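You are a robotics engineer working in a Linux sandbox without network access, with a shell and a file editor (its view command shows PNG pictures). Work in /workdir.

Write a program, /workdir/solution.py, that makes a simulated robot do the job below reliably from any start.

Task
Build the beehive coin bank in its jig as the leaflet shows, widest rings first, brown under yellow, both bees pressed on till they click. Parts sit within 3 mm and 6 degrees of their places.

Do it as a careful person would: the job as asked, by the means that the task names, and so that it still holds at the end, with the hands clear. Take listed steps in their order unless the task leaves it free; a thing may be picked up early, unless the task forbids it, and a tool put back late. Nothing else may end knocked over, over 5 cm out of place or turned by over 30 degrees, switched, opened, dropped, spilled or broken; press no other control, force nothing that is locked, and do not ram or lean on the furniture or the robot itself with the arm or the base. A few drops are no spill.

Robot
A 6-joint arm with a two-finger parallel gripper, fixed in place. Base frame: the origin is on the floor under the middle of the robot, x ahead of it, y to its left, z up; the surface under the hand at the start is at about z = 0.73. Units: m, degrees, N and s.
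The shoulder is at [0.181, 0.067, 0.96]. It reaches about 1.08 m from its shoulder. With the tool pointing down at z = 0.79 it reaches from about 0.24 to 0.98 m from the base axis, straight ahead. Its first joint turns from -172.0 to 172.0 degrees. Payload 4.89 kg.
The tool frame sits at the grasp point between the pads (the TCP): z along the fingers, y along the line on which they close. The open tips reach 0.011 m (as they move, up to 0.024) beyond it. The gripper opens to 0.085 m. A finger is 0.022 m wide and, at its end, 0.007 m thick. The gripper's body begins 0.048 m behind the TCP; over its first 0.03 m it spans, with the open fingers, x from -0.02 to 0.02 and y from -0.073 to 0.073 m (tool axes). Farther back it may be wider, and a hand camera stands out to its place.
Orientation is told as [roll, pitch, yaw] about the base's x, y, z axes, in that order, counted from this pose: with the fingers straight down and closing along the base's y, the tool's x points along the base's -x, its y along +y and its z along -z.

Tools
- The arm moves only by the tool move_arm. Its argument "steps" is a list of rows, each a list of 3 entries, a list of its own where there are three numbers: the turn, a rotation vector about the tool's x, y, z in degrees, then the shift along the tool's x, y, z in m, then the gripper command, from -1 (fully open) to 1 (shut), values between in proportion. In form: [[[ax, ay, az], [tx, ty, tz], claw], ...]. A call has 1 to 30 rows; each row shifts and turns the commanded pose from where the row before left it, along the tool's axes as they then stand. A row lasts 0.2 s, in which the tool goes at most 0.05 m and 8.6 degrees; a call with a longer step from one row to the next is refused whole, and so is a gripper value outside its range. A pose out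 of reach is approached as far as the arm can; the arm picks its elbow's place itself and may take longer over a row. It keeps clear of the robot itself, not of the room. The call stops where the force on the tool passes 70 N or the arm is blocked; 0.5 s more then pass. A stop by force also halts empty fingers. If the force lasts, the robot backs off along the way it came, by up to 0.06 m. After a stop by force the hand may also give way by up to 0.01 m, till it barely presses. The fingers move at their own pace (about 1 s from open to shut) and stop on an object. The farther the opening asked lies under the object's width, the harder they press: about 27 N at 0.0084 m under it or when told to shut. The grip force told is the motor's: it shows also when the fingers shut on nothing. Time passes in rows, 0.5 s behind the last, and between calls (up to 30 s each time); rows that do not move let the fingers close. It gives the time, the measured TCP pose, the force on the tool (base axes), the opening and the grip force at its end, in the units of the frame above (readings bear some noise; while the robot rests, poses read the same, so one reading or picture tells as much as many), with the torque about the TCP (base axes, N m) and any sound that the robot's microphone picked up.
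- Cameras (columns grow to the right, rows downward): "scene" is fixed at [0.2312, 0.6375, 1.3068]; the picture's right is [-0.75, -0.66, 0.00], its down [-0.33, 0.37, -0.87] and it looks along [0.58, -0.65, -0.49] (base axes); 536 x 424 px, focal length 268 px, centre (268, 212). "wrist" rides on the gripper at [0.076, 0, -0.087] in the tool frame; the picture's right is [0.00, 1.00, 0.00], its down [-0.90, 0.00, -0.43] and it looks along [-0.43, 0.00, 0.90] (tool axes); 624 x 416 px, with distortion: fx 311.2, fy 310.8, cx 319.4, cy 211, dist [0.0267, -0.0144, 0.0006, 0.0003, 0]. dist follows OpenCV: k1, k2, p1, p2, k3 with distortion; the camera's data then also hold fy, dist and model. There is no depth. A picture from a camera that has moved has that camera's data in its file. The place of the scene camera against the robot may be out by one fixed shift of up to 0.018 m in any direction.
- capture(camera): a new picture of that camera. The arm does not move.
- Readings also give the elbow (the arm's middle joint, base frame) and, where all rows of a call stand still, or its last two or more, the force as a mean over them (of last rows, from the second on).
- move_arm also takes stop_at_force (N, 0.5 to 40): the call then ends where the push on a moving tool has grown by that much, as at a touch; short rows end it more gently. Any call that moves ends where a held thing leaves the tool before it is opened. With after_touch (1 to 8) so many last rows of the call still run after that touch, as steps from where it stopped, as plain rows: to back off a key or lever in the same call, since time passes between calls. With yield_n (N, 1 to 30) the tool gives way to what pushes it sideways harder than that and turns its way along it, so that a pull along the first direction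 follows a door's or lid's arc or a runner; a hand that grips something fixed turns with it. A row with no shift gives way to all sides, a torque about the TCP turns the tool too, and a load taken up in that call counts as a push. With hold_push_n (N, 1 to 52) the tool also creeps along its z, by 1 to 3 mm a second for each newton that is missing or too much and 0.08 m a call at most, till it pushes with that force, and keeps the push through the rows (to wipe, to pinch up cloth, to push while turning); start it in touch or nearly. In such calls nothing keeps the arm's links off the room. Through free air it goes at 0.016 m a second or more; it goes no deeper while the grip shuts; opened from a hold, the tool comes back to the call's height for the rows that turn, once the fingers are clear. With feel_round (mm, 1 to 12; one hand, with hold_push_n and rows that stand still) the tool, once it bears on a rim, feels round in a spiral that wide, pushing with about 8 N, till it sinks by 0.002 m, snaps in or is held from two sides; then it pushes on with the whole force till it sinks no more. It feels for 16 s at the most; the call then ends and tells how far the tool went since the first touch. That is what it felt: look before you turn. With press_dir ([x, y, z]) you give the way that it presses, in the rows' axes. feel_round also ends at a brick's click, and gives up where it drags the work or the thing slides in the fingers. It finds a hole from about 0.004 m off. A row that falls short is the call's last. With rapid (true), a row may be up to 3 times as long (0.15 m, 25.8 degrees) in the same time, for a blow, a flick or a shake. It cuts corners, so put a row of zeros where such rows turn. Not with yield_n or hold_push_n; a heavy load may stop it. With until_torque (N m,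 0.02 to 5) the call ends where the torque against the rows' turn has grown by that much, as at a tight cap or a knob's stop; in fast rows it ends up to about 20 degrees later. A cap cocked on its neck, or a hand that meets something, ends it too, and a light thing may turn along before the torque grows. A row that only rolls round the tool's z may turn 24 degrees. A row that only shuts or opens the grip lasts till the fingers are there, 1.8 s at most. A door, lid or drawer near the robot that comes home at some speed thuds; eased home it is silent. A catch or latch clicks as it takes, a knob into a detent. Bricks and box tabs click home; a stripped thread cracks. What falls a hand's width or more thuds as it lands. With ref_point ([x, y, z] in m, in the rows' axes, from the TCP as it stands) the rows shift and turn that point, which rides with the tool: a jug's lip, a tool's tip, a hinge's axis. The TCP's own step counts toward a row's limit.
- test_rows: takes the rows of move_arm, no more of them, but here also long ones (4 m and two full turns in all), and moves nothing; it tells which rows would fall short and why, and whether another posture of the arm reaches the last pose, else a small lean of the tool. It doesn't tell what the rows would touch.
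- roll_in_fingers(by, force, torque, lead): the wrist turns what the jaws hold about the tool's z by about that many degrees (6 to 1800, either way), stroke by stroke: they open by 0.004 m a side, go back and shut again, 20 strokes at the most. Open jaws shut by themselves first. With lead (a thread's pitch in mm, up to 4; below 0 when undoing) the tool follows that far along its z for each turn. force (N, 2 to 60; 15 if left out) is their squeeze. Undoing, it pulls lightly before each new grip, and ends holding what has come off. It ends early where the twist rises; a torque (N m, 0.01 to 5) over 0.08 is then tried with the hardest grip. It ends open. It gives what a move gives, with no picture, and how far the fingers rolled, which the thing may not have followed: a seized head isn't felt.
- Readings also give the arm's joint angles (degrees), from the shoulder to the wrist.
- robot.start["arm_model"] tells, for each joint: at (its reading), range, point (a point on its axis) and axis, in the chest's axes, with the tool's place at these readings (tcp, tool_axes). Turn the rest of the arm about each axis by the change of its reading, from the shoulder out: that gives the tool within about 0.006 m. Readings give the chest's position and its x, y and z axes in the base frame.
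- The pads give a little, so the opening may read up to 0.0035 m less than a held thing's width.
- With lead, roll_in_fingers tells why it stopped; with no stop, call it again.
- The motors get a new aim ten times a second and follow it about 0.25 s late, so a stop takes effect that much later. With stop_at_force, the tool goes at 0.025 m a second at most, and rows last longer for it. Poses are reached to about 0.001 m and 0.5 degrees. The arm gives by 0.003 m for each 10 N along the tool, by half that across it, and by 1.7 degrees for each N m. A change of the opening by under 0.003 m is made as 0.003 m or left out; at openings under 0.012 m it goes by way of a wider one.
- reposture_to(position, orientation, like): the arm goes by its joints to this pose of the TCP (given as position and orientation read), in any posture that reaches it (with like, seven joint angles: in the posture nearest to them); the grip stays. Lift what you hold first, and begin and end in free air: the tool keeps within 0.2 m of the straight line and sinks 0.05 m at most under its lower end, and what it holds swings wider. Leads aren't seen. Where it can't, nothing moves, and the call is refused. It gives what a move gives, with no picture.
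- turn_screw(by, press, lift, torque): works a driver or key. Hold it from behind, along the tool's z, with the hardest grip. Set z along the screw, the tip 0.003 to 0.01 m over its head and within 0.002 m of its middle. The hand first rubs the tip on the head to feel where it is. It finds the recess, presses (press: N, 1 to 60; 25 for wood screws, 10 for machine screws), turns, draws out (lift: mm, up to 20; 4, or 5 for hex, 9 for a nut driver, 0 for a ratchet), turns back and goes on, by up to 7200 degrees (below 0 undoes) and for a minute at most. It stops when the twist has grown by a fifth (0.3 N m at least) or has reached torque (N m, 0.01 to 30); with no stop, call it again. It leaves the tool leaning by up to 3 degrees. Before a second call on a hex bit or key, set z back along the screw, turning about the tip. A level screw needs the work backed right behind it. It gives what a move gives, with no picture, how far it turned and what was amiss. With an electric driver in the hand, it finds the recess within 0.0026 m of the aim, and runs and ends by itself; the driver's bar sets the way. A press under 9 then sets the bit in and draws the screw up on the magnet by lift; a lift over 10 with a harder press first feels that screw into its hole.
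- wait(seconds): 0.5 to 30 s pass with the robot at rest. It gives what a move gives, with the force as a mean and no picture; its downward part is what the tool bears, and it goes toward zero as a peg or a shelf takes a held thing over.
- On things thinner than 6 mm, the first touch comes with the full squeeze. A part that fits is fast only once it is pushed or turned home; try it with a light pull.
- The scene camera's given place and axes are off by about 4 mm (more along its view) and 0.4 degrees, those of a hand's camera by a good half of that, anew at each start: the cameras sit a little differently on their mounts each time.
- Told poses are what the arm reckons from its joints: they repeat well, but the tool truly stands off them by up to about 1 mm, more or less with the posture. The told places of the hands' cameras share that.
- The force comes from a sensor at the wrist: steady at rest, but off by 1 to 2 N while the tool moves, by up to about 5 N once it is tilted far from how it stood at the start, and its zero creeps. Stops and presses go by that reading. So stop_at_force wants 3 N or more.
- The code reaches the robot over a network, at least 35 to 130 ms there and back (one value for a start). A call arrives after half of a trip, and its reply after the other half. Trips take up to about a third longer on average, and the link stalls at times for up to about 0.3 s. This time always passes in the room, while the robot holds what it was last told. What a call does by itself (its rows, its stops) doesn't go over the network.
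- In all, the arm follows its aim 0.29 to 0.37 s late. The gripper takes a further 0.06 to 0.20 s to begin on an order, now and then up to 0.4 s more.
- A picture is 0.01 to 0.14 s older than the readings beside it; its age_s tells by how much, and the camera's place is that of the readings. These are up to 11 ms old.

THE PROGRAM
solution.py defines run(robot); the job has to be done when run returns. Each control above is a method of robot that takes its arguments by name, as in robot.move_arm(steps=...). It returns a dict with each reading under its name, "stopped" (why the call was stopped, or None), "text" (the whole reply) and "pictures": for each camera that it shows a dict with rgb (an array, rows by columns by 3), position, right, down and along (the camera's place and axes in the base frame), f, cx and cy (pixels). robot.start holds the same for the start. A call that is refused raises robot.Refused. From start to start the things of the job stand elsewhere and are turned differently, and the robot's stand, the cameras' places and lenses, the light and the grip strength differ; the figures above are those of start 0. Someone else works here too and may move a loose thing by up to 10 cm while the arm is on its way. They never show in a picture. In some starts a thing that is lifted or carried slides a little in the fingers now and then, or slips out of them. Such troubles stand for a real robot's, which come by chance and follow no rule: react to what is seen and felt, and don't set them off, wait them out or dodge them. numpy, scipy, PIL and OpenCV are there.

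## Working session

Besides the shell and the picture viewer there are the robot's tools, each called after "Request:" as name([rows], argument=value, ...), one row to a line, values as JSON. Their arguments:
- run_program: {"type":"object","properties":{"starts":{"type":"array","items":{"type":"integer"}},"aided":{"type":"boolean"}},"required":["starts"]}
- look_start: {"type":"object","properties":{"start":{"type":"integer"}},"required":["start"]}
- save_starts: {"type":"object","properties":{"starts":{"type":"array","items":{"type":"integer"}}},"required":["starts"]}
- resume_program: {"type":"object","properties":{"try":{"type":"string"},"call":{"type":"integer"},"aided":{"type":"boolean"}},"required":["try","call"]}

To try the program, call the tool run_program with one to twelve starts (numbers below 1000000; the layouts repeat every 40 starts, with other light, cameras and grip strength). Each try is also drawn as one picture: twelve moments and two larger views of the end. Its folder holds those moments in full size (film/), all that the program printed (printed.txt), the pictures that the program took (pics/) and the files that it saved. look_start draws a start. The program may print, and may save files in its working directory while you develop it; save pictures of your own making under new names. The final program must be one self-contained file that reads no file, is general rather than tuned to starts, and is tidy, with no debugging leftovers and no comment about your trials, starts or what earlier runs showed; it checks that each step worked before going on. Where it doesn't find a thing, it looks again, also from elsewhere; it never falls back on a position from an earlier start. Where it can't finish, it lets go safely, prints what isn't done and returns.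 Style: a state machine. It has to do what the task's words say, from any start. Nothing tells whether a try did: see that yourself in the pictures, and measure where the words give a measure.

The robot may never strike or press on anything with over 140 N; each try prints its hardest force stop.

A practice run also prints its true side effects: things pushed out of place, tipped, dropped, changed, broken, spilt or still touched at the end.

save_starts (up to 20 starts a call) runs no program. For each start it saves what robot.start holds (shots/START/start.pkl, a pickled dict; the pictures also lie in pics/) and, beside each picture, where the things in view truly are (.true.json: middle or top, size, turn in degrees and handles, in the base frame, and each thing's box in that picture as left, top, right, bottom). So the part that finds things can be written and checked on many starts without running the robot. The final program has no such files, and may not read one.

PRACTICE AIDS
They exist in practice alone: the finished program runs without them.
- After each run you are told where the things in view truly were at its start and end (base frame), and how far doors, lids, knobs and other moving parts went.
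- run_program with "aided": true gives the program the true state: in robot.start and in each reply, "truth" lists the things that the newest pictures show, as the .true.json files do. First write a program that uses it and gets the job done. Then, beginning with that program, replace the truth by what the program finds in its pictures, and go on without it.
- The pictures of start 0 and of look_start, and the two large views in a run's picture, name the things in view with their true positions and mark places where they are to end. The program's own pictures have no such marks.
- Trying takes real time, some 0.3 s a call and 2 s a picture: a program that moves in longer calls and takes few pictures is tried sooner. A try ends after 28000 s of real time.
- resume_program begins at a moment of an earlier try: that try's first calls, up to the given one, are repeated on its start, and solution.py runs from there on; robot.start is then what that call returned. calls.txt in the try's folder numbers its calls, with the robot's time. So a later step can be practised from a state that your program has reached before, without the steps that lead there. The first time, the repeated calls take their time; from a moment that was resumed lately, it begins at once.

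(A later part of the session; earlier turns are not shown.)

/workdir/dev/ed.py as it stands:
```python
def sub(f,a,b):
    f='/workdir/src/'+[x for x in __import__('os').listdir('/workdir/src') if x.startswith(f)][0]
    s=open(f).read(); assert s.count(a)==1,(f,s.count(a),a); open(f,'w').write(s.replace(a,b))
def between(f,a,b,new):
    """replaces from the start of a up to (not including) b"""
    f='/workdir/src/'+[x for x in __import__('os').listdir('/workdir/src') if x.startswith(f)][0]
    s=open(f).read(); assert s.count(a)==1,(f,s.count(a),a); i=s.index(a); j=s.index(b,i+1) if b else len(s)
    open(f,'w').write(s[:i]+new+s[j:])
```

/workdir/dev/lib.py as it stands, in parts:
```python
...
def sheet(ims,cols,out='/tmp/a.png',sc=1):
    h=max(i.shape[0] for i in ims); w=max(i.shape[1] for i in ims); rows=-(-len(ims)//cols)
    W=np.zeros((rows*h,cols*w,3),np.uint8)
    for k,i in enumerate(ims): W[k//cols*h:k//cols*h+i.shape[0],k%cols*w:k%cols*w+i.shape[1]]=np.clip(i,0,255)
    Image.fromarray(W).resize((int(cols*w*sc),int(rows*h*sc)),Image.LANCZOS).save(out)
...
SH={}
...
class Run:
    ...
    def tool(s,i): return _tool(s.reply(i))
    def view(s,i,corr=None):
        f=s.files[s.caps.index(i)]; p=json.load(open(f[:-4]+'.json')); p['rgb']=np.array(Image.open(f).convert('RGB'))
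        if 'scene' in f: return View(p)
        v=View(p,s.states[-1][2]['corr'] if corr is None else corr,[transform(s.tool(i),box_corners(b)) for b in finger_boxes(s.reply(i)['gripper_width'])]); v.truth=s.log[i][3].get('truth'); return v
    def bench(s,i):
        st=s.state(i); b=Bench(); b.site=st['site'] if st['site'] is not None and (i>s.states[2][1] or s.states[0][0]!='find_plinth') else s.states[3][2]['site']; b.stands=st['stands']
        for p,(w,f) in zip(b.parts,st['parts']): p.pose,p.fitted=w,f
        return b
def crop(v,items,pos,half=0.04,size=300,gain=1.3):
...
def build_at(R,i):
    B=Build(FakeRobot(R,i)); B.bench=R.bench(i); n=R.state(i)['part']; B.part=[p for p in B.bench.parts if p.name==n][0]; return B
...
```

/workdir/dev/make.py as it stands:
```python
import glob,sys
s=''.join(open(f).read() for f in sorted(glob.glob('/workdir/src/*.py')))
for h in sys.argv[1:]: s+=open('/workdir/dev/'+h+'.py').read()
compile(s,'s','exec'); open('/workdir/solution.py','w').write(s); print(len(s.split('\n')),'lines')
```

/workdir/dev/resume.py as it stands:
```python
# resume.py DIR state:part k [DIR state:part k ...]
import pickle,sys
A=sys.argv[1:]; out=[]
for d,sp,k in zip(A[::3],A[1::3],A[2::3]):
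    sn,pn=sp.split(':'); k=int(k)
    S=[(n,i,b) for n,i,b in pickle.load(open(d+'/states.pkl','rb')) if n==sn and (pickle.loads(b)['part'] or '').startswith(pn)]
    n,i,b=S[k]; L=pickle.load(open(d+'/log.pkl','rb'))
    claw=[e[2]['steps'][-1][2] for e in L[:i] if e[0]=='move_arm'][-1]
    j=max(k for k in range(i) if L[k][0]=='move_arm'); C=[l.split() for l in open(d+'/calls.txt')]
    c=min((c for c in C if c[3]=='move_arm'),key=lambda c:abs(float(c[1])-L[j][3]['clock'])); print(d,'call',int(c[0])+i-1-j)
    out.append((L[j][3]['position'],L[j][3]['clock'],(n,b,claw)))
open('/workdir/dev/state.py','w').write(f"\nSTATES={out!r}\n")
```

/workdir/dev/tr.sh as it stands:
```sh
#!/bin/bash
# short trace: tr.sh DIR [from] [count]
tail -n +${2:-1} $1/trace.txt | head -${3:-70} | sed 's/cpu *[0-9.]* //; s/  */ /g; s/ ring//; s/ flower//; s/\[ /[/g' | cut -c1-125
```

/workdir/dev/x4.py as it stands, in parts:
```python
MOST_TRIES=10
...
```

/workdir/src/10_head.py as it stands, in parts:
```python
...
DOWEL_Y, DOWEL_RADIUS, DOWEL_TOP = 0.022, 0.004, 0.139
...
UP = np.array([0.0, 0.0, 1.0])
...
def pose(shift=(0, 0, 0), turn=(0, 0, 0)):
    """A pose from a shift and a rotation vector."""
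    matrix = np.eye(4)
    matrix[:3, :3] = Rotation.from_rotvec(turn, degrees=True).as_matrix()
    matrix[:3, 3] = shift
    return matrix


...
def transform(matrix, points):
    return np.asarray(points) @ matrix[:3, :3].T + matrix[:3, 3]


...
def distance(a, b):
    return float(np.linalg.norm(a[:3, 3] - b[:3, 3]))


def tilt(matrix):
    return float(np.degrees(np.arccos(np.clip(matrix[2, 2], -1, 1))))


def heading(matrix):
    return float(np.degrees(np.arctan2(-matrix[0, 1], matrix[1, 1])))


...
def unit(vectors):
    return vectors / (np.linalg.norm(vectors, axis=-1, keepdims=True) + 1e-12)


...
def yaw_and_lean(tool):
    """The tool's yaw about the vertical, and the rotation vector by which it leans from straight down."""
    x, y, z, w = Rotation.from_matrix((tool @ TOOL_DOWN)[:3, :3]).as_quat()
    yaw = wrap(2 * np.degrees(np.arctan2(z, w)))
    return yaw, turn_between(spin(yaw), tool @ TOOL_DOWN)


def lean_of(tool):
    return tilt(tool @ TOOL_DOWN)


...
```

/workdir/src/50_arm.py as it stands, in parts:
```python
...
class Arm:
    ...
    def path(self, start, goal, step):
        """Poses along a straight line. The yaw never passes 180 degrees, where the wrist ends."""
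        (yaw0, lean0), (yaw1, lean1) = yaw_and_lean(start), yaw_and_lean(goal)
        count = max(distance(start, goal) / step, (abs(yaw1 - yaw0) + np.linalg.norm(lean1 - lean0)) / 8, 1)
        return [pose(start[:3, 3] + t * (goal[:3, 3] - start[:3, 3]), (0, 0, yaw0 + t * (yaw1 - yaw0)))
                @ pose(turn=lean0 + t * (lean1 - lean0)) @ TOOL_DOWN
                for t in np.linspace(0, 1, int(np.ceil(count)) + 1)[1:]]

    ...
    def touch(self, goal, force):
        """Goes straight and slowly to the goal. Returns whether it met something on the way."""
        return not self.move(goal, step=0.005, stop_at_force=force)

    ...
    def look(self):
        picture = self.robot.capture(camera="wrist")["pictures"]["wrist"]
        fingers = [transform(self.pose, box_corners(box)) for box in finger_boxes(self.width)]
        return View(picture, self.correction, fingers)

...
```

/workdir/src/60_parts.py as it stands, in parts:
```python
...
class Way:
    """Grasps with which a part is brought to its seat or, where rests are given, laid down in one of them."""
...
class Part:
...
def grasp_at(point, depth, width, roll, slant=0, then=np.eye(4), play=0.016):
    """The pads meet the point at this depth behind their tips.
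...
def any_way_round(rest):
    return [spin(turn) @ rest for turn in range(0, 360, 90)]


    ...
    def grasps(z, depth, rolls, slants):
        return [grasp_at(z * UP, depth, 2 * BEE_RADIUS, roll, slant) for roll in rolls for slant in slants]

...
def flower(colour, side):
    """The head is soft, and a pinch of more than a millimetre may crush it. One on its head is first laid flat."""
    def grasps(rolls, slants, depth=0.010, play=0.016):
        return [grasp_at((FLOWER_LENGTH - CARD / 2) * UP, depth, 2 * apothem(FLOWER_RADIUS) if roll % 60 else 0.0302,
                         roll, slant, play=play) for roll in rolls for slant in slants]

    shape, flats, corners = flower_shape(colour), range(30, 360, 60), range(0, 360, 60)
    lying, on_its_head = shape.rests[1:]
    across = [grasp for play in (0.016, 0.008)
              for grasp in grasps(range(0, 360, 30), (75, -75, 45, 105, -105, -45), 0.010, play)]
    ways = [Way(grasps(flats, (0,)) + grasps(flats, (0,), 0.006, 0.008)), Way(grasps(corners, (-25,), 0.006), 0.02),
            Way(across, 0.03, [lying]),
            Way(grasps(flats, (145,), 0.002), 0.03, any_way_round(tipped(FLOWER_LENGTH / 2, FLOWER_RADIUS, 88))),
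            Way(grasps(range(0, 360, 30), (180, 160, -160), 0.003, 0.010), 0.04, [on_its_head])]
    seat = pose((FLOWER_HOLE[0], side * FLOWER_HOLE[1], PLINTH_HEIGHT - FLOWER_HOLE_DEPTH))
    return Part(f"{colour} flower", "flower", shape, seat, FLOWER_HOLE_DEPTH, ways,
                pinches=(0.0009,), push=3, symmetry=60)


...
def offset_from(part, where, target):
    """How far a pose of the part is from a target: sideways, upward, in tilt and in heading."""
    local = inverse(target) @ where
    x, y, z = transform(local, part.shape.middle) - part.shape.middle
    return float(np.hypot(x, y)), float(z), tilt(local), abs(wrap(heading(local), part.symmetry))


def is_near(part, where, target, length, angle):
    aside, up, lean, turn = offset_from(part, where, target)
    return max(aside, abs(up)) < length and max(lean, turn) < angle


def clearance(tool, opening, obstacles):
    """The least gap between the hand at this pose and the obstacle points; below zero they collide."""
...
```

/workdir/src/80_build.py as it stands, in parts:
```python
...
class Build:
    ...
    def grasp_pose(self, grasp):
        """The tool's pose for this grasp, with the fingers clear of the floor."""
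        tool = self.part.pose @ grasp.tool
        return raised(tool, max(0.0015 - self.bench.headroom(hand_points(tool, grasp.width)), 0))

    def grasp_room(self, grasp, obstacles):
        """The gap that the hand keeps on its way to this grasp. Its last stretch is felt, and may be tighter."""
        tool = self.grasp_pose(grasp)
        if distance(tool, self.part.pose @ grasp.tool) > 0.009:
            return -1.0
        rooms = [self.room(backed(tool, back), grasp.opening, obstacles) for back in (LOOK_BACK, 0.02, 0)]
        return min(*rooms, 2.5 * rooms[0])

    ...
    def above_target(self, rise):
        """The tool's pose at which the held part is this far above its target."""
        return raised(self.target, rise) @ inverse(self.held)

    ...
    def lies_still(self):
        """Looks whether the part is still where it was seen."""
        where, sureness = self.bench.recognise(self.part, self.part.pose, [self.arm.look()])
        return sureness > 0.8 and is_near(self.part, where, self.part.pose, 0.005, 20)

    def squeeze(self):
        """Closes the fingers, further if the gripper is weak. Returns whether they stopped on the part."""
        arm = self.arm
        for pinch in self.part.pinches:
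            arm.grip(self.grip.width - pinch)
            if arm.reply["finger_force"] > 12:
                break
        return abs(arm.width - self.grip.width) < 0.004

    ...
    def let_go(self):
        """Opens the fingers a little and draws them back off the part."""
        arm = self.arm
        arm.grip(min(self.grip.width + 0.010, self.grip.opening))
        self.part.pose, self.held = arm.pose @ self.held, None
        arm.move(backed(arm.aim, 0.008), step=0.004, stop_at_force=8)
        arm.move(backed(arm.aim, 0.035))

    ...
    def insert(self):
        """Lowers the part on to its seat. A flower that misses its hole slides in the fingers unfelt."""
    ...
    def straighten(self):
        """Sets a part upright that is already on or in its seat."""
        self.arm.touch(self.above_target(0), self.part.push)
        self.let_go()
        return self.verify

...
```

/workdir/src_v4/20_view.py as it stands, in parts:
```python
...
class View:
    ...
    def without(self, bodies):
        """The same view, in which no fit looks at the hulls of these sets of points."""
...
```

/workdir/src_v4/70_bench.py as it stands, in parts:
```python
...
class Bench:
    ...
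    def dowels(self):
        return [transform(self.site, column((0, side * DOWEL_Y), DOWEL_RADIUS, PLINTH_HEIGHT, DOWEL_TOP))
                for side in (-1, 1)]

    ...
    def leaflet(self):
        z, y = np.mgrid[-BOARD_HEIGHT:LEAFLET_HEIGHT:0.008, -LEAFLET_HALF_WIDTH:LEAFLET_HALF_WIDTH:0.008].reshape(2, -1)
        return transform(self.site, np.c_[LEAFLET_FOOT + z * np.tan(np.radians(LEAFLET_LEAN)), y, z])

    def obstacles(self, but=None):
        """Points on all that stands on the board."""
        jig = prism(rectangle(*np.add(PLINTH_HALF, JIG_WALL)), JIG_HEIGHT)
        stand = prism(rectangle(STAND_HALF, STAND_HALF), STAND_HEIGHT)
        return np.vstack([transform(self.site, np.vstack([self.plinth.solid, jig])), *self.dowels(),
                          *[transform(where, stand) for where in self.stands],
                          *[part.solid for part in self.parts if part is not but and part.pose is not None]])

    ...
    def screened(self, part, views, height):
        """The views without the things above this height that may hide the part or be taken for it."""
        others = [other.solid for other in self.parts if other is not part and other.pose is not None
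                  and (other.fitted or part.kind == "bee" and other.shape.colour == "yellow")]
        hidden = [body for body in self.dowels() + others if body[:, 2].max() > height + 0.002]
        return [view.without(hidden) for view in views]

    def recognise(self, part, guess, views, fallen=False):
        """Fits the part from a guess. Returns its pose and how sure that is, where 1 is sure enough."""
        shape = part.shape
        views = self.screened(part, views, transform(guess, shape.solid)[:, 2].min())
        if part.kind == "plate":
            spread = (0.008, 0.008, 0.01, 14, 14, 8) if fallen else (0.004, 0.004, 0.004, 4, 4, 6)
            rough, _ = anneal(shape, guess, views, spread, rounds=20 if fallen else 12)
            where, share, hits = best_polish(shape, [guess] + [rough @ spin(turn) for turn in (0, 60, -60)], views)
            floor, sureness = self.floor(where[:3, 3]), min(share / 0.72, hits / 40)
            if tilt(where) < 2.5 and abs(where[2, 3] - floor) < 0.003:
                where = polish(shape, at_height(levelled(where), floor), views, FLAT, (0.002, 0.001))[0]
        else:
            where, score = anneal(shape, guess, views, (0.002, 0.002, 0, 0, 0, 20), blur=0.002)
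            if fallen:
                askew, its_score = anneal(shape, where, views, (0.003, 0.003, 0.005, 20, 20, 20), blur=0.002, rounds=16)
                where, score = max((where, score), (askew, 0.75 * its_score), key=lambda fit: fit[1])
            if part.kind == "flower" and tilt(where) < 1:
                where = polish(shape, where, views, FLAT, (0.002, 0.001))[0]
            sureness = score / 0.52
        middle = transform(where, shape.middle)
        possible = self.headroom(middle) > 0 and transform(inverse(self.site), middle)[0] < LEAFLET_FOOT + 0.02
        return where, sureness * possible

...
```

```bash
cd /workdir && dev/tr.sh runs/033_start8 6 10; dev/tr.sh runs/034_start19 6 6; cat > /tmp/t1.py <<'EOF'
exec(open('/workdir/dev/lib.py').read())
ims=[]
for d in ('033_start8','034_start19'):
    R=Run('/workdir/runs/'+d)
    for k,(n,i,st) in enumerate(R.states[:-1]):
        if n=='grasp' and R.states[k+1][0]=='find':
            j=R.states[k+1][1]; B=build_at(R,i)
            for c in range(i,j):
                nm,tag,kw,r=R.log[c]
                if nm=='capture':
                    v=R.view(c); w,s=B.bench.recognise(B.part,B.part.pose,[v]); print(d,c,'lies_still',s,offset_from(B.part,w,B.part.pose)); ims.append(crop(v,[(B.part.shape,B.part.pose)],transform(w,B.part.shape.middle),0.04,300))
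                else: print(d,c,r['position'],r['orientation'],r['wrist_force'],r['gripper_width'],r['finger_force'],(r['stopped'] or '')[:40])
sheet(ims,4)
R=Run('/workdir/runs/032_start12')
seat=transform(R.states[-1][2]['site'],[-0.036,-0.068,0.006]); sh=SH['blue card flower']
for k,(n,i,st) in enumerate(R.states):
    if k<8: continue
    j=R.states[k+1][1] if k+1<len(R.states) else len(R.log)
    T=[t for c in R.caps if i<=c<j for t in R.log[c][3]['truth'] if t['name']=='blue card flower']
    print(n,(st['parts'][12][0][:3,3]-seat)*1000,round(heading(st['parts'][12][0])),[((np.array(t['centre'])-seat-sh.middle)*1000,t['tilt'],t['yaw']) for t in T[-1:]])
EOF
python3 /tmp/t1.py
```

```text
 28 413.9 search:right bee w85.1 f0.0 err [-0.6 1.7 -0. ] yaw 3.3 tilt 90.0/90 
 31 450.1 find:right bee w34.6 f0.0 err [1.3 0.7 -0. ] yaw 1.6 tilt 90.0/90 
 35 455.7 grasp:right bee w34.6 f0.1 
 38 457.7 find:right bee w34.6 f0.0 err [1.6 0.5 -0. ] yaw 0.6 tilt 90.0/90 
 42 463.3 grasp:right bee w34.6 f0.2 
 45 465.4 find:right bee w34.6 f0.1 err [2.1 0.3 -0. ] yaw 0.1 tilt 90.0/90 
 49 470.9 grasp:right bee w18.2 f31.0 held [-7.1 0. 32.3] 
 50 475.6 carry:right bee w18.2 f31.5 held [-7.1 0. 32.3] 
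 55 482.3 lay_down:right bee w27.5 f0.1 
 62 495.2 search:right bee w85.1 f0.0 err [0.2 -0. -0. ] yaw -2.3 tilt 0.0/0 
 28 398.4 search:right bee w85.1 f0.1 err [-1.3 -0.9 -0.6] yaw 42.4 tilt 90.0/90 
 31 436.7 find:right bee w34.4 f0.1 err [-1.5 3. -0.6] yaw 44.6 tilt 90.0/90 
 35 448.4 grasp:right bee w34.4 f0.0 
 39 457.7 find:right bee w34.4 f0.0 err [-1.6 0.6 -0.6] yaw 45.4 tilt 90.0/90 
 43 463.3 grasp:right bee w18.5 f35.2 held [7.2 0. 31.7] 
 44 468.3 carry:right bee w18.5 f35.1 held [7.2 0. 31.7] 
033_start8 31 [0.6536, -0.1299, 0.8084] [0.0, -45.1, 0.7] [-1.1, -0.5, -1.8] 0.0346 0.1 
033_start8 32 [0.685, -0.1301, 0.7769] [0.0, -45.1, 0.7] [-1.0, -0.9, -1.7] 0.0346 0.0 
033_start8 33 lies_still 1.229813922962595 (0.0010244434738702847, -0.006169834219069701, 8.434633539635135, 0.31154167329738414)
033_start8 34 [0.643, -0.1293, 0.8183] [0.0, -45.1, 0.7] [0.1, -0.6, -2.1] 0.0346 0.1 
033_start8 38 [0.6542, -0.1288, 0.8081] [0.0, -45.1, -0.4] [-0.9, -1.1, -1.5] 0.0346 0.0 
033_start8 39 [0.686, -0.1292, 0.7767] [0.0, -45.1, -0.4] [-0.8, -1.1, -1.7] 0.0346 0.0 
033_start8 40 lies_still 1.2171345526162332 (0.0011743522880191392, -0.005653891502751546, 8.11548246493966, 0.2883342716961579)
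033_start8 41 [0.6442, -0.1294, 0.8186] [0.0, -44.8, -0.6] [-0.6, -0.9, -2.0] 0.0346 0.2 
034_start19 31 [0.6947, -0.2236, 0.8073] [0.1, -45.1, 89.6] [-0.6, 1.1, -0.7] 0.0344 0.1 
034_start19 32 [0.696, -0.1916, 0.776] [0.1, -45.0, 89.6] [-1.0, 1.6, -0.6] 0.0344 0.0 
034_start19 33 lies_still 0.642939603662258 (0.0019174047084784514, -0.004908405130268462, 12.607434074997895, 0.0)
034_start19 34 [0.6943, -0.2343, 0.8184] [0.1, -45.0, 89.6] [-0.5, 1.5, -1.5] 0.0344 0.0 
carry [-51.24 -84.13  -2.73] -89 []
align [-51.24 -84.13  -2.73] -89 [(array([-0.08,  0.37, 24.14]), 1, -68.0)]
insert [-51.24 -84.13  -2.73] -89 [(array([-1.08, -0.63,  6.14]), 1, -67.0)]
verify [-0.83 -0.83 -3.22] 60 [(array([-1.08, -0.63,  0.14]), 0, -68.0)]
next_part [-0.97  0.02  0.  ] 22 []
find [-0.97  0.02  0.  ] 22 [(array([-1.08, -0.63,  0.14]), 0, -68.0)]
grasp [-0.62 -0.45  0.  ] 22 [(array([-1.08, -0.63,  0.14]), 0, -68.0)]
straighten [-0.65 -0.59  0.  ] 22 []
verify [-0.27 -0.25  0.4 ] 37 [(array([ 0.92, -1.63,  0.14]), 0, -54.0)]
next_part [ 1.15 -1.39  0.  ] -25 []
find [ 1.15 -1.39  0.  ] -25 [(array([ 0.92, -1.63,  0.14]), 0, -54.0)]
grasp [ 0.59 -1.33  0.  ] -24 [(array([ 0.92, -1.63,  0.14]), 0, -54.0)]
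straighten [ 0.25 -1.25  0.  ] -24 []
verify [-0.66 -0.48 -0.2 ] 1 [(array([-0.08, -0.63,  0.14]), 0, -31.0)]
```

View /tmp/a.png

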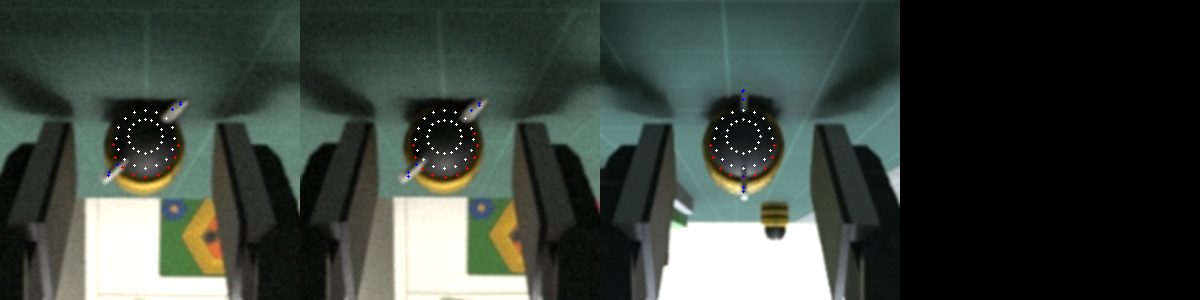

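```bash
cd /workdir && cat > /tmp/e.py <<'EOF'
import sys; sys.path.insert(0,'/workdir/dev')
from ed import *
between('80','''        where, sureness = self.bench.recognise(self.part, self.part.pose, [self.arm.look()])''','''    def squeeze''','''        part, view = self.part, self.arm.look()
        where, sureness = self.bench.recognise(part, part.pose, [view])
        before, now = transform(part.pose, part.shape.middle), transform(where, part.shape.middle)
        across_view = np.linalg.norm(np.cross(now - before, unit(before - view.eye)))
        return sureness > 0.8 and across_view < 0.005 and is_near(part, where, part.pose, 0.008, 20)

''')
sub('80','''        self.arm.touch(self.above_target(0), self.part.push)
        self.let_go()''','''        if self.arm.touch(self.above_target(0), self.part.push) and self.arm.lost_hold:
            self.arm.touch(self.above_target(0), self.part.push)
        self.let_go()''')
EOF
python3 /tmp/e.py
cat > dev/x2.py <<'EOF'

DROPS={'pink flower':1,'blue flower':1,'right bee':1,'left bee':1}; SEED=11; LATE=0.15; MOST_TRIES=10
EOF
python3 dev/make.py hook drop x2
```

```text
1525 lines
```

Request:
run_program(starts=[4,7,10,14,21], aided=true)

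```text
start 4: the program ran to its end; ended at 879 s after 400 calls; force stops 0; side effects: none; picture: runs/035_start4/film.png
truly, at the start (base frame, m): widest brown ring middle [0.885, -0.233, 0.756], turned -90.0 degrees; widest yellow ring middle [0.885, 0.333, 0.756], turned -90.0 degrees; wide brown ring middle [0.948, 0.222, 0.756], turned -90.0 degrees; wide yellow ring middle [0.948, -0.122, 0.756], turned -90.0 degrees; narrow brown ring middle [0.8, -0.122, 0.756], turned -90.0 degrees; narrow yellow ring middle [0.8, 0.222, 0.756], turned -90.0 degrees; narrowest brown ring middle [0.74, 0.333, 0.756], turned -90.0 degrees; narrowest yellow ring middle [0.74, -0.233, 0.756], turned -90.0 degrees; slotted hive roof middle [0.722, 0.05, 0.756], turned -90.0 degrees; pink card flower middle [0.955, 0.005, 0.776], turned -90.0 degrees; blue card flower middle [0.955, 0.095, 0.776], turned -90.0 degrees; bee cap middle [0.722, 0.132, 0.763], turned -90.0 degrees; bee cap middle [0.722, -0.032, 0.763], turned -90.0 degrees
truly, at the end (base frame, m): widest brown ring middle [0.841, 0.051, 0.774], turned -90.0 degrees; widest yellow ring middle [0.841, 0.05, 0.786], turned -90.0 degrees; wide brown ring middle [0.841, 0.05, 0.798], turned -90.0 degrees; wide yellow ring middle [0.841, 0.051, 0.81], turned -90.0 degrees; narrow brown ring middle [0.841, 0.051, 0.822], turned -90.0 degrees; narrow yellow ring middle [0.841, 0.05, 0.834], turned -90.0 degrees; narrowest brown ring middle [0.841, 0.051, 0.846], turned -90.0 degrees; narrowest yellow ring middle [0.841, 0.051, 0.858], turned -90.0 degrees; slotted hive roof middle [0.84, 0.051, 0.87], turned -90.0 degrees; pink card flower middle [0.805, 0.119, 0.782], turned -150.0 degrees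; blue card flower middle [0.805, -0.017, 0.782], turned -28.0 degrees; bee cap middle [0.84, 0.073, 0.891], turned -90.0 degrees; bee cap middle [0.84, 0.029, 0.891], turned -82.0 degrees; hive plinth middle [0.84, 0.051, 0.82], turned -90.0 degrees; beehive board middle [0.84, 0.05, 0.747], turned -90.0 degrees
narrowest yellow ring fin gra car rec sea fin gra car ali ins ver nex
right bee fin gra car rec ver pre ver nex
left bee fin gra car rec sea fin gra car ali ins ver nex
pink flower fin gra car rec sea fin fin sea fin gra car lay sea fin gra car ali ins ver nex
pink flower fin gra str ver nex
blue flower fin gra car rec sea fin gra car ali ins ver nex
blue flower fin gra fin gra str ver nex
blue flower fin gra str ver nex
last: ins fin None []

start 7: the program ran to its end; ended at 700 s after 335 calls; force stops 0; side effects: none; picture: runs/035_start7/film.png
truly, at the start (base frame, m): widest brown ring middle [0.785, -0.333, 0.756], turned -90.0 degrees; widest yellow ring middle [0.785, 0.233, 0.756], turned -90.0 degrees; wide brown ring middle [0.848, 0.122, 0.756], turned -90.0 degrees; wide yellow ring middle [0.848, -0.222, 0.756], turned -90.0 degrees; narrow brown ring middle [0.7, -0.222, 0.756], turned -90.0 degrees; narrow yellow ring middle [0.7, 0.122, 0.756], turned -90.0 degrees; narrowest brown ring middle [0.64, 0.233, 0.756], turned -90.0 degrees; narrowest yellow ring middle [0.64, -0.333, 0.756], turned -90.0 degrees; slotted hive roof middle [0.622, -0.05, 0.756], turned -90.0 degrees; pink card flower middle [0.855, -0.095, 0.776], turned -90.0 degrees; blue card flower middle [0.855, -0.005, 0.776], turned -90.0 degrees; bee cap middle [0.622, 0.032, 0.763], turned -90.0 degrees; bee cap middle [0.622, -0.132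, 0.763], turned -90.0 degrees; hive plinth middle [0.74, -0.05, 0.82], turned -90.0 degrees
truly, at the end (base frame, m): widest brown ring middle [0.741, -0.051, 0.774], turned -90.0 degrees; widest yellow ring middle [0.741, -0.051, 0.786], turned -90.0 degrees; wide brown ring middle [0.741, -0.05, 0.798], turned -90.0 degrees; wide yellow ring middle [0.74, -0.051, 0.81], turned -90.0 degrees; narrow brown ring middle [0.741, -0.05, 0.822], turned -90.0 degrees; narrow yellow ring middle [0.741, -0.05, 0.834], turned -90.0 degrees; narrowest brown ring middle [0.741, -0.05, 0.846], turned -90.0 degrees; narrowest yellow ring middle [0.74, -0.05, 0.858], turned -90.0 degrees; slotted hive roof middle [0.741, -0.05, 0.87], turned -90.0 degrees; pink card flower middle [0.704, 0.018, 0.782], turned -90.0 degrees; hive plinth middle [0.741, -0.05, 0.82], turned -90.0 degrees; beehive board middle [0.74, -0.05, 0.747], turned -90.0 degrees
right bee fin gra car rec ver sea fin gra car lay sea fin gra car ali ins ver nex
left bee fin gra car rec ver pre ver nex
pink flower fin gra car rec put lay sea ver nex
last: fin gra car rec sea fin gra fin gra fin gra fin gra fin gra fin gra fin gra fin gra fin gra fin gra fin fin the blue flower could not be fitted ['blue flower']

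start 10: the program ran to its end; ended at 1324 s after 455 calls; force stops 0; side effects: none; picture: runs/035_start10/film.png
truly, at the start (base frame, m): widest brown ring middle [0.785, -0.333, 0.756], turned -90.0 degrees; widest yellow ring middle [0.785, 0.233, 0.756], turned -90.0 degrees; wide brown ring middle [0.848, 0.122, 0.756], turned -90.0 degrees; wide yellow ring middle [0.848, -0.222, 0.756], turned -90.0 degrees; narrow brown ring middle [0.7, -0.222, 0.756], turned -90.0 degrees; narrow yellow ring middle [0.7, 0.122, 0.756], turned -90.0 degrees; narrowest brown ring middle [0.64, 0.233, 0.756], turned -90.0 degrees; narrowest yellow ring middle [0.64, -0.333, 0.756], turned -90.0 degrees; slotted hive roof middle [0.622, -0.05, 0.756], turned -90.0 degrees; pink card flower middle [0.855, -0.095, 0.776], turned -90.0 degrees; blue card flower middle [0.855, -0.005, 0.776], turned -90.0 degrees; bee cap middle [0.622, 0.032, 0.763], turned -90.0 degrees; bee cap middle [0.622, -0.132, 0.763], turned -90.0 degrees; hive plinth middle [0.74, -0.05, 0.82], turned -90.0 degrees; beehive board middle [0.74, -0.05, 0.747], turned -90.0 degrees
truly, at the end (base frame, m): widest brown ring middle [0.741, -0.051, 0.774], turned -90.0 degrees; widest yellow ring middle [0.74, -0.05, 0.786], turned -90.0 degrees; wide brown ring middle [0.74, -0.05, 0.798], turned -90.0 degrees; wide yellow ring middle [0.741, -0.05, 0.81], turned -90.0 degrees; narrow brown ring middle [0.74, -0.05, 0.822], turned -90.0 degrees; narrow yellow ring middle [0.74, -0.05, 0.834], turned -90.0 degrees; narrowest brown ring middle [0.74, -0.051, 0.846], turned -90.0 degrees; narrowest yellow ring middle [0.74, -0.05, 0.858], turned -90.0 degrees; slotted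 hive roof middle [0.741, -0.05, 0.87], turned -90.0 degrees; pink card flower middle [0.705, 0.019, 0.782], turned -147.0 degrees; blue card flower middle [0.897, -0.035, 0.757], turned -50.0 degrees; bee cap middle [0.74, -0.028, 0.891], turned -90.0 degrees; bee cap middle [0.74, -0.072, 0.891], turned -90.0 degrees; hive plinth middle [0.74, -0.05, 0.82], turned -90.0 degrees; beehive board middle [0.74, -0.05, 0.747], turned -90.0 degrees
right bee fin gra car rec ver pre ver nex
left bee fin gra car rec sea fin gra car lay sea fin gra car rec sea fin gra car lay sea fin gra car ali ins ver nex
pink flower fin gra car rec sea fin fin gra car lay sea fin gra car ali ins rec ali ins ver nex
pink flower fin gra str ver nex
last: fin gra car rec sea fin sea fin sea fin sea fin sea fin sea fin sea fin sea fin sea fin sea fin sea fin fin the blue flower could not be fitted ['blue flower']

start 14: the program ran to its end; ended at 734 s after 344 calls; force stops 0; side effects: none; picture: runs/035_start14/film.png
truly, at the start (base frame, m): widest brown ring middle [0.735, -0.283, 0.756], turned -90.0 degrees; widest yellow ring middle [0.735, 0.283, 0.756], turned -90.0 degrees; wide brown ring middle [0.798, 0.172, 0.756], turned -90.0 degrees; wide yellow ring middle [0.798, -0.172, 0.756], turned -90.0 degrees; narrow brown ring middle [0.65, -0.172, 0.756], turned -90.0 degrees; narrow yellow ring middle [0.65, 0.172, 0.756], turned -90.0 degrees; narrowest brown ring middle [0.59, 0.283, 0.756], turned -90.0 degrees; narrowest yellow ring middle [0.59, -0.283, 0.756], turned -90.0 degrees; slotted hive roof middle [0.572, 0.0, 0.756], turned -90.0 degrees; pink card flower middle [0.805, -0.045, 0.776], turned -90.0 degrees; blue card flower middle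 [0.805, 0.045, 0.776], turned -90.0 degrees; bee cap middle [0.572, 0.082, 0.763], turned -90.0 degrees; bee cap middle [0.572, -0.082, 0.763], turned -90.0 degrees; hive plinth middle [0.69, 0.0, 0.82], turned -90.0 degrees; beehive board middle [0.69, 0.0, 0.747], turned -90.0 degrees
truly, at the end (base frame, m): widest brown ring middle [0.691, 0.0, 0.774], turned -90.0 degrees; widest yellow ring middle [0.691, -0.001, 0.786], turned -90.0 degrees; wide brown ring middle [0.691, 0.0, 0.798], turned -90.0 degrees; wide yellow ring middle [0.691, 0.0, 0.81], turned -90.0 degrees; narrow brown ring middle [0.691, -0.001, 0.822], turned -90.0 degrees; narrow yellow ring middle [0.69, 0.0, 0.834], turned -90.0 degrees; narrowest brown ring middle [0.69, -0.001, 0.846], turned -90.0 degrees; narrowest yellow ring middle [0.69, 0.0, 0.858], turned -90.0 degrees; slotted hive roof middle [0.691, 0.0, 0.87], turned -90.0 degrees; pink card flower middle [0.654, 0.068, 0.782], turned 74.0 degrees; bee cap middle [0.69, 0.022, 0.891], turned -88.0 degrees; bee cap middle [0.69, -0.022, 0.891], turned -90.0 degrees; hive plinth middle [0.69, 0.0, 0.82], turned -90.0 degrees; beehive board middle [0.69, 0.0, 0.747], turned -90.0 degrees
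right bee fin gra car rec ver sea fin gra car lay sea fin gra car ali ins ver nex
left bee fin gra car rec ver pre ver nex
pink flower fin gra car rec sea fin gra car ali ins ver nex
pink flower fin gra fin fin sea ver nex
pink flower fin gra fin fin sea ver nex
pink flower fin sea ver nex
pink flower fin fin sea ver nex
last: fin fin the pink flower could not be fitted ['pink flower']

start 21: the program ran to its end; ended at 1004 s after 440 calls; force stops 0; side effects: none; picture: runs/035_start21/film.png
truly, at the start (base frame, m): widest brown ring middle [0.785, -0.233, 0.756], turned -90.0 degrees; widest yellow ring middle [0.785, 0.333, 0.756], turned -90.0 degrees; wide brown ring middle [0.848, 0.222, 0.756], turned -90.0 degrees; wide yellow ring middle [0.848, -0.122, 0.756], turned -90.0 degrees; narrow brown ring middle [0.7, -0.122, 0.756], turned -90.0 degrees; narrow yellow ring middle [0.7, 0.222, 0.756], turned -90.0 degrees; narrowest brown ring middle [0.64, 0.333, 0.756], turned -90.0 degrees; narrowest yellow ring middle [0.64, -0.233, 0.756], turned -90.0 degrees; slotted hive roof middle [0.622, 0.05, 0.756], turned -90.0 degrees; pink card flower middle [0.855, 0.005, 0.776], turned -90.0 degrees; blue card flower middle [0.855, 0.095, 0.776], turned -90.0 degrees; bee cap middle [0.622, 0.132, 0.763], turned -90.0 degrees; bee cap middle [0.622, -0.032, 0.763], turned -90.0 degrees; hive plinth middle [0.74, 0.05, 0.82], turned -90.0 degrees; beehive board middle [0.74, 0.05, 0.747], turned -90.0 degrees
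truly, at the end (base frame, m): widest brown ring middle [0.74, 0.05, 0.774], turned -90.0 degrees; widest yellow ring middle [0.74, 0.05, 0.786], turned -90.0 degrees; wide brown ring middle [0.74, 0.05, 0.798], turned -90.0 degrees; wide yellow ring middle [0.74, 0.05, 0.81], turned -90.0 degrees; narrow brown ring middle [0.74, 0.05, 0.822], turned -90.0 degrees; narrow yellow ring middle [0.74, 0.05, 0.834], turned -90.0 degrees; narrowest brown ring middle [0.74, 0.051, 0.846], turned -90.0 degrees; narrowest yellow ring middle [0.74, 0.051, 0.858], turned -90.0 degrees; slotted hive roof middle [0.74, 0.051, 0.87], turned -90.0 degrees; pink card flower middle [0.704, 0.118, 0.782], turned -90.0 degrees; blue card flower middle [0.704, -0.018, 0.782], turned 89.0 degrees; bee cap middle [0.74, 0.072, 0.891], turned -90.0 degrees; bee cap middle [0.74, 0.028, 0.891], turned -90.0 degrees; hive plinth middle [0.74, 0.05, 0.82], turned -90.0 degrees; beehive board middle [0.74, 0.05, 0.747], turned -90.0 degrees
widest brown ring fin gra fin fin gra car ali ins ver nex
right bee fin gra car rec ver sea fin gra car lay sea fin gra car ali ins ver nex
left bee fin gra car rec sea fin gra car rec sea fin gra car lay sea fin gra car ali ins ver nex
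pink flower fin gra car rec put lay sea ver nex
blue flower fin gra car rec sea fin gra car lay sea fin gra car lay sea fin gra car ali ins ver nex
blue flower fin gra str ver nex
blue flower fin gra str ver nex
last: ins fin None []
```

```bash
cd /workdir && cat > /tmp/t1.py <<'EOF'
exec(open('/workdir/dev/lib.py').read())
ims=[]
for d,pn,idx,first,cnt in (('035_start14','pink',11,'verify',9),('035_start7','blue',12,'search',5)):
    R=Run('/workdir/runs/'+d); sh=SH[pn+' card flower']
    S=[(k,n,i,st) for k,(n,i,st) in enumerate(R.states[:-1]) if st['part']==pn+' flower']
    k0=[j for j,s in enumerate(S) if s[1]==first][0]
    for k,n,i,st in S[k0:k0+cnt]:
        j=R.states[k+1][1]; P=R.states[k+1][2]['parts'][idx][0]
        T=[t for c in R.caps if i<=c<j for t in R.log[c][3]['truth'] if t['name']==pn+' card flower']
        print(d[-3:],n,i,transform(P,sh.middle)*1000,round(tilt(P)),round(heading(P)),[(t['centre'],t['tilt'],t['yaw']) for t in T[-1:]])
        for c in range(i,j):
            nm,tag,kw,r=R.log[c]
            if n in('grasp',) and nm!='capture': print('      ',c,r['position'],r['orientation'],r['wrist_force'],r['gripper_width'],r['finger_force'],(r['stopped'] or '')[:40])
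            if nm=='capture' and n in('find','grasp'): ims.append(crop(R.view(c),[(sh,P)],transform(P,sh.middle),0.05,300))
sheet(ims[:10],5)
EOF
python3 /tmp/t1.py
```

```text
t14 verify 275 [654.54  68.03 781.76] 0 -16 [([0.654, 0.068, 0.782], 0, 74.0)]
t14 next_part 277 [654.54  68.03 781.76] 0 -16 []
t14 find 277 [658.05  65.57 783.6 ] 11 -12 [([0.654, 0.068, 0.782], 0, 74.0)]
t14 grasp 280 [656.12  66.98 783.02] 11 -12 [([0.654, 0.068, 0.782], 0, 74.0)]
       280 [0.6439, 0.0776, 0.864] [0.8, -11.3, -41.7] [-0.4, -0.7, -0.4] 0.0343 0.1 
       281 [0.6507, 0.0721, 0.8197] [0.2, -11.3, -41.6] [-0.2, -0.4, 0.0] 0.0343 0.0 
       283 [0.6411, 0.0796, 0.8785] [0.2, -11.3, -41.6] [-0.1, -0.7, -0.2] 0.0343 0.0 
t14 find 284 [668.44  55.78 793.76] 180 -91 [([0.654, 0.068, 0.782], 0, 74.0)]
t14 find 287 [668.44  55.78 793.76] 180 -91 [([0.654, 0.068, 0.782], 0, 74.0)]
t14 search 290 [668.44  55.78 793.76] 180 -91 [([0.654, 0.068, 0.782], 0, 74.0)]
t14 verify 297 [654.29  67.99 781.76] 0 -15 [([0.654, 0.068, 0.782], 0, 74.0)]
t14 next_part 298 [654.29  67.99 781.76] 0 -15 []
rt7 search 278 [841.59 -69.79 760.96] 75 28 [([0.84, -0.069, 0.76], 74, 123.0)]
rt7 find 285 [839.6  -68.68 760.96] 75 33 [([0.84, -0.069, 0.76], 74, 123.0)]
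rt7 grasp 288 [839.6  -68.68 760.96] 75 33 []
       288 [0.8297, -0.1221, 0.8202] [31.8, -24.0, 34.9] [0.1, -1.0, -0.9] 0.0348 0.0 
       289 [0.8291, -0.0998, 0.7934] [31.7, -23.9, 34.9] [-0.2, -0.5, 0.7] 0.0348 0.0 stopped in row 9: the force on the tool 
       290 [0.8302, -0.132, 0.8327] [31.8, -24.0, 34.8] [0.4, -0.7, -1.4] 0.0348 0.1 
rt7 find 291 [838.19 -68.01 760.96] 75 35 [([0.84, -0.068, 0.76], 74, 122.0)]
rt7 grasp 294 [838.19 -68.01 760.96] 75 35 []
       294 [0.8305, -0.1209, 0.8197] [32.1, -24.3, 36.3] [0.4, -0.7, -1.0] 0.0429 0.0 
       295 [0.829, -0.1015, 0.796] [32.1, -24.3, 36.3] [-0.2, -1.0, -0.2] 0.0429 0.0 stopped in row 9: the force on the tool 
       296 [0.8309, -0.1314, 0.8322] [32.0, -24.3, 36.3] [0.8, -0.5, -0.9] 0.0429 0.0 
```

View /tmp/a.png

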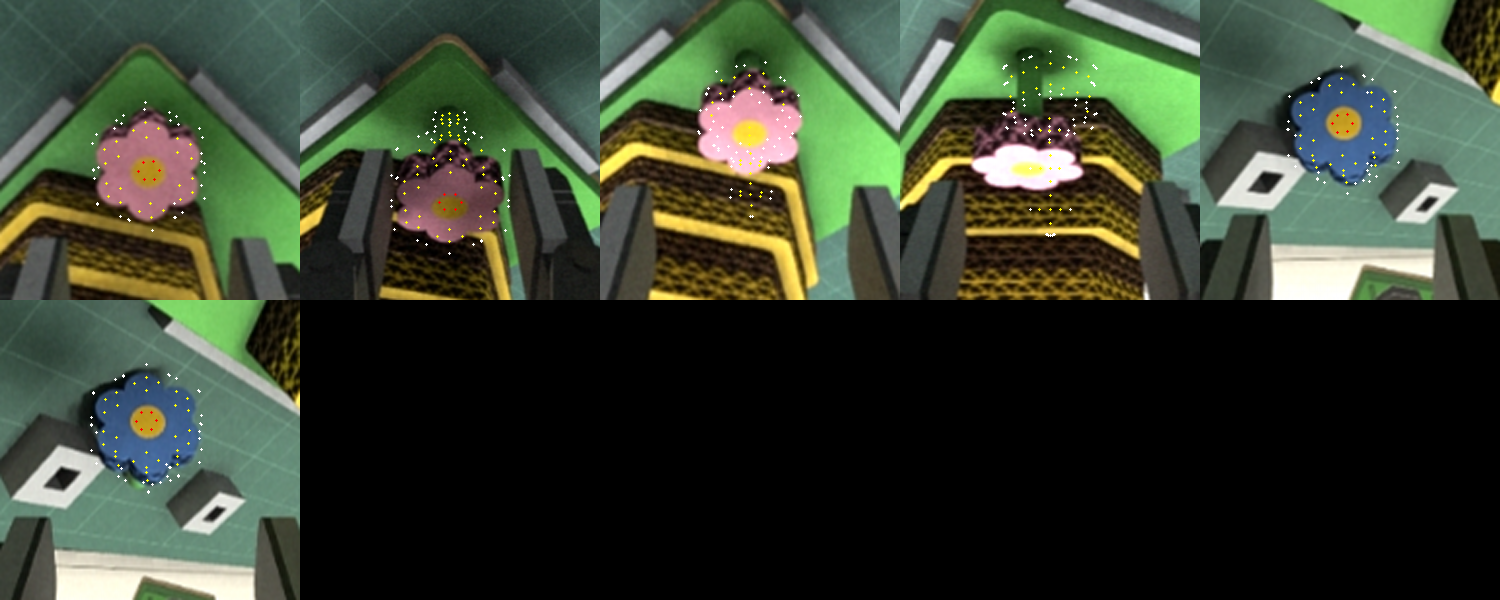

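```bash
cd /workdir && cat > /tmp/t1.py <<'EOF'
exec(open('/workdir/dev/lib.py').read())
R=Run('/workdir/runs/035_start7')
for i,(n,tag,kw,r) in enumerate(R.log):
    if i>286 and tag.startswith('grasp') and kw.get('stop_at_force'): print(i,r['position'],r['orientation'],r['gripper_width'],(r['stopped'] or '')[:200][-90:])
B=build_at(R,288); print([ (s[:3,3],heading(s)) for s in B.bench.stands])
ob=np.vstack([B.bench.obstacles(but=B.part),B.bench.leaflet()])
for k,w in enumerate(B.part.ways):
    for g in w.grasps:
        t=B.grasp_pose(g); r=B.grasp_room(g,ob)*1000
        if r>-9: print(k,t[:3,3]*1000,f'op {g.opening*1000:.0f} yaw {yaw_and_lean(t)[0]:.0f} lean {lean_of(t):.0f} up {distance(t,B.part.pose@g.tool)*1000:.1f} room {r:.1f}')
t=R.tool(289); print(clearance(t,0.0348,ob))
R=Run('/workdir/runs/035_start10')
S=[(k,n,i,st) for k,(n,i,st) in enumerate(R.states[:-1]) if st['part']=='blue flower' and n=='find']
for k,n,i,st in S[1:4]:
    P=st['parts'][12][0]; print(transform(P,[0,0,.026])-st['site'][:3,3],P[:3,2],[t for t in R.log[i-1][3]['truth'] if 'blue' in t['name']])
c=[c for c in R.caps if c<S[1][2]][-3:]
sheet([crop(R.view(x),[],[0.897,-0.035,0.757],0.06,300) for x in c],3)
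EOF
python3 /tmp/t1.py
```

```text
289 [0.8291, -0.0998, 0.7934] [31.7, -23.9, 34.9] 0.0348  as was asked; the commanded pose now lies on the row's line, as far along as the tool got
295 [0.829, -0.1015, 0.796] [32.1, -24.3, 36.3] 0.0429  as was asked; the commanded pose now lies on the row's line, as far along as the tool got
321 [0.8361, -0.075, 0.7901] [-0.2, 30.0, 50.1] 0.038  as was asked; the commanded pose now lies on the row's line, as far along as the tool got
[(array([ 0.86, -0.1 ,  0.75]), -0.0812661452570341), (array([ 0.86, -0.01,  0.75]), 0.007719338324513301)]
2 [829.46 -93.58 785.59] op 43 yaw 42 lean 39 up 8.9 room -3.5
2 [832.81 -79.35 778.17] op 46 yaw 58 lean 30 up 0.5 room -5.3
2 [829.46 -93.58 785.59] op 43 yaw -138 lean 39 up 8.9 room -3.5
2 [832.81 -79.35 778.17] op 46 yaw -122 lean 30 up 0.5 room -5.3
2 [829.46 -93.58 785.59] op 35 yaw 42 lean 39 up 8.9 room -3.6
2 [832.81 -79.35 778.17] op 38 yaw 58 lean 30 up 0.5 room -4.3
2 [829.46 -93.58 785.59] op 35 yaw -138 lean 39 up 8.9 room -3.6
2 [832.81 -79.35 778.17] op 38 yaw -122 lean 30 up 0.5 room -4.3
0.0008734940158628482
[0.16 0.01 0.01] [ 0.81  0.26 -0.53] [{'name': 'blue card flower', 'centre': [0.897, -0.035, 0.757], 'size': [0.031, 0.031, 0.052], 'yaw': -50.0, 'tilt': 125, 'foot_top_z': [0.725, 0.79]}]
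[0.16 0.01 0.01] [ 0.8   0.26 -0.54] [{'name': 'blue card flower', 'centre': [0.897, -0.035, 0.757], 'size': [0.031, 0.031, 0.052], 'yaw': -50.0, 'tilt': 125, 'foot_top_z': [0.725, 0.79]}]
[0.16 0.01 0.01] [ 0.8   0.27 -0.54] [{'name': 'blue card flower', 'centre': [0.897, -0.035, 0.757], 'size': [0.031, 0.031, 0.052], 'yaw': -50.0, 'tilt': 125, 'foot_top_z': [0.725, 0.79]}]
```

View /tmp/a.png

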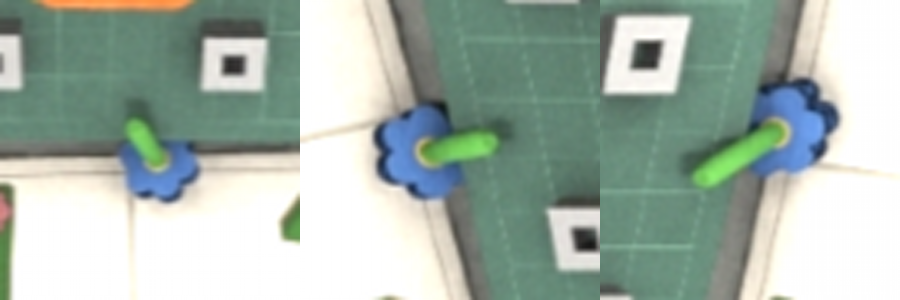

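```bash
cd /workdir && cat > /tmp/e.py <<'EOF'
import sys; sys.path.insert(0,'/workdir/dev')
from ed import *
sub('60','''    ways = [Way(grasps(flats, (0,)) +''','''    stem = [grasp_at(z * UP, 0.005, 2 * DOWEL_RADIUS, roll, slant, play=0.012)
            for z in (0.022, 0.012) for roll in range(0, 360, 30) for slant in (75, -75, 105, -105, 45, -45)]
    ways = [Way(grasps(flats, (0,)) +''')
sub('60','''0.04, [on_its_head])]''','''0.04, [on_its_head]),
            Way(stem, 0.04, any_way_round(lying))]''')
between('70','''        """The views without the things above this height''','''    def recognise''','''        """The views without the things above this height that may hide the part or be taken for it."""
        if part.kind == "flower":
            return views
        others = [other.solid for other in self.parts if other is not part and other.pose is not None
                  and (other.fitted or part.kind == "bee" and other.shape.colour == "yellow")]
        hidden = [body for body in self.dowels() + others if body[:, 2].max() > height + 0.002]
        return [view.without(hidden) for view in views]

''')
EOF
python3 /tmp/e.py; python3 dev/resume.py runs/035_start10 search:blue 0 runs/035_start7 search:blue 0 runs/035_start14 verify:pink 0; python3 dev/make.py hook state x4
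```

```text
runs/035_start10 call 377
runs/035_start7 call 282
runs/035_start14 call 278
1518 lines
```

Request:
resume_program(try="runs/035_start10", call=377, aided=true)

```text
start 10: the program ran to its end; ended at 988 s after 59 calls; force stops 0; side effects: none; picture: runs/036_start10/film.png
truly, at the start (base frame, m): widest brown ring middle [0.785, -0.333, 0.756], turned -90.0 degrees; widest yellow ring middle [0.785, 0.233, 0.756], turned -90.0 degrees; wide brown ring middle [0.848, 0.122, 0.756], turned -90.0 degrees; wide yellow ring middle [0.848, -0.222, 0.756], turned -90.0 degrees; narrow brown ring middle [0.7, -0.222, 0.756], turned -90.0 degrees; narrow yellow ring middle [0.7, 0.122, 0.756], turned -90.0 degrees; narrowest brown ring middle [0.64, 0.233, 0.756], turned -90.0 degrees; narrowest yellow ring middle [0.64, -0.333, 0.756], turned -90.0 degrees; slotted hive roof middle [0.622, -0.05, 0.756], turned -90.0 degrees; pink card flower middle [0.855, -0.095, 0.776], turned -90.0 degrees; blue card flower middle [0.855, -0.005, 0.776], turned -90.0 degrees; bee cap middle [0.622, 0.032, 0.763], turned -90.0 degrees; bee cap middle [0.622, -0.132, 0.763], turned -90.0 degrees; hive plinth middle [0.74, -0.05, 0.82], turned -90.0 degrees; beehive board middle [0.74, -0.05, 0.747], turned -90.0 degrees
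truly, at the end (base frame, m): widest brown ring middle [0.74, -0.05, 0.774], turned -90.0 degrees; widest yellow ring middle [0.739, -0.05, 0.786], turned -90.0 degrees; wide brown ring middle [0.74, -0.049, 0.798], turned -90.0 degrees; wide yellow ring middle [0.74, -0.05, 0.81], turned -90.0 degrees; narrow brown ring middle [0.74, -0.049, 0.822], turned -90.0 degrees; narrow yellow ring middle [0.739, -0.05, 0.834], turned -90.0 degrees; narrowest brown ring middle [0.74, -0.05, 0.846], turned -90.0 degrees; narrowest yellow ring middle [0.74, -0.05, 0.858], turned -90.0 degrees; slotted hive roof middle [0.74, -0.049, 0.87], turned -90.0 degrees; pink card flower middle [0.704, 0.019, 0.782], turned -147.0 degrees; blue card flower middle [0.703, -0.117, 0.782], turned -27.0 degrees; bee cap middle [0.74, -0.027, 0.891], turned -90.0 degrees; bee cap middle [0.74, -0.071, 0.891], turned -90.0 degrees; hive plinth middle [0.74, -0.049, 0.82], turned -90.0 degrees; beehive board middle [0.74, -0.05, 0.747], turned -90.0 degrees; beehive leaflet middle [1.014, -0.038, 0.863], turned -88.0 degrees
blue flower sea fin gra car lay sea fin gra car ali ins ver nex
last: fin gra str ver None []
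```

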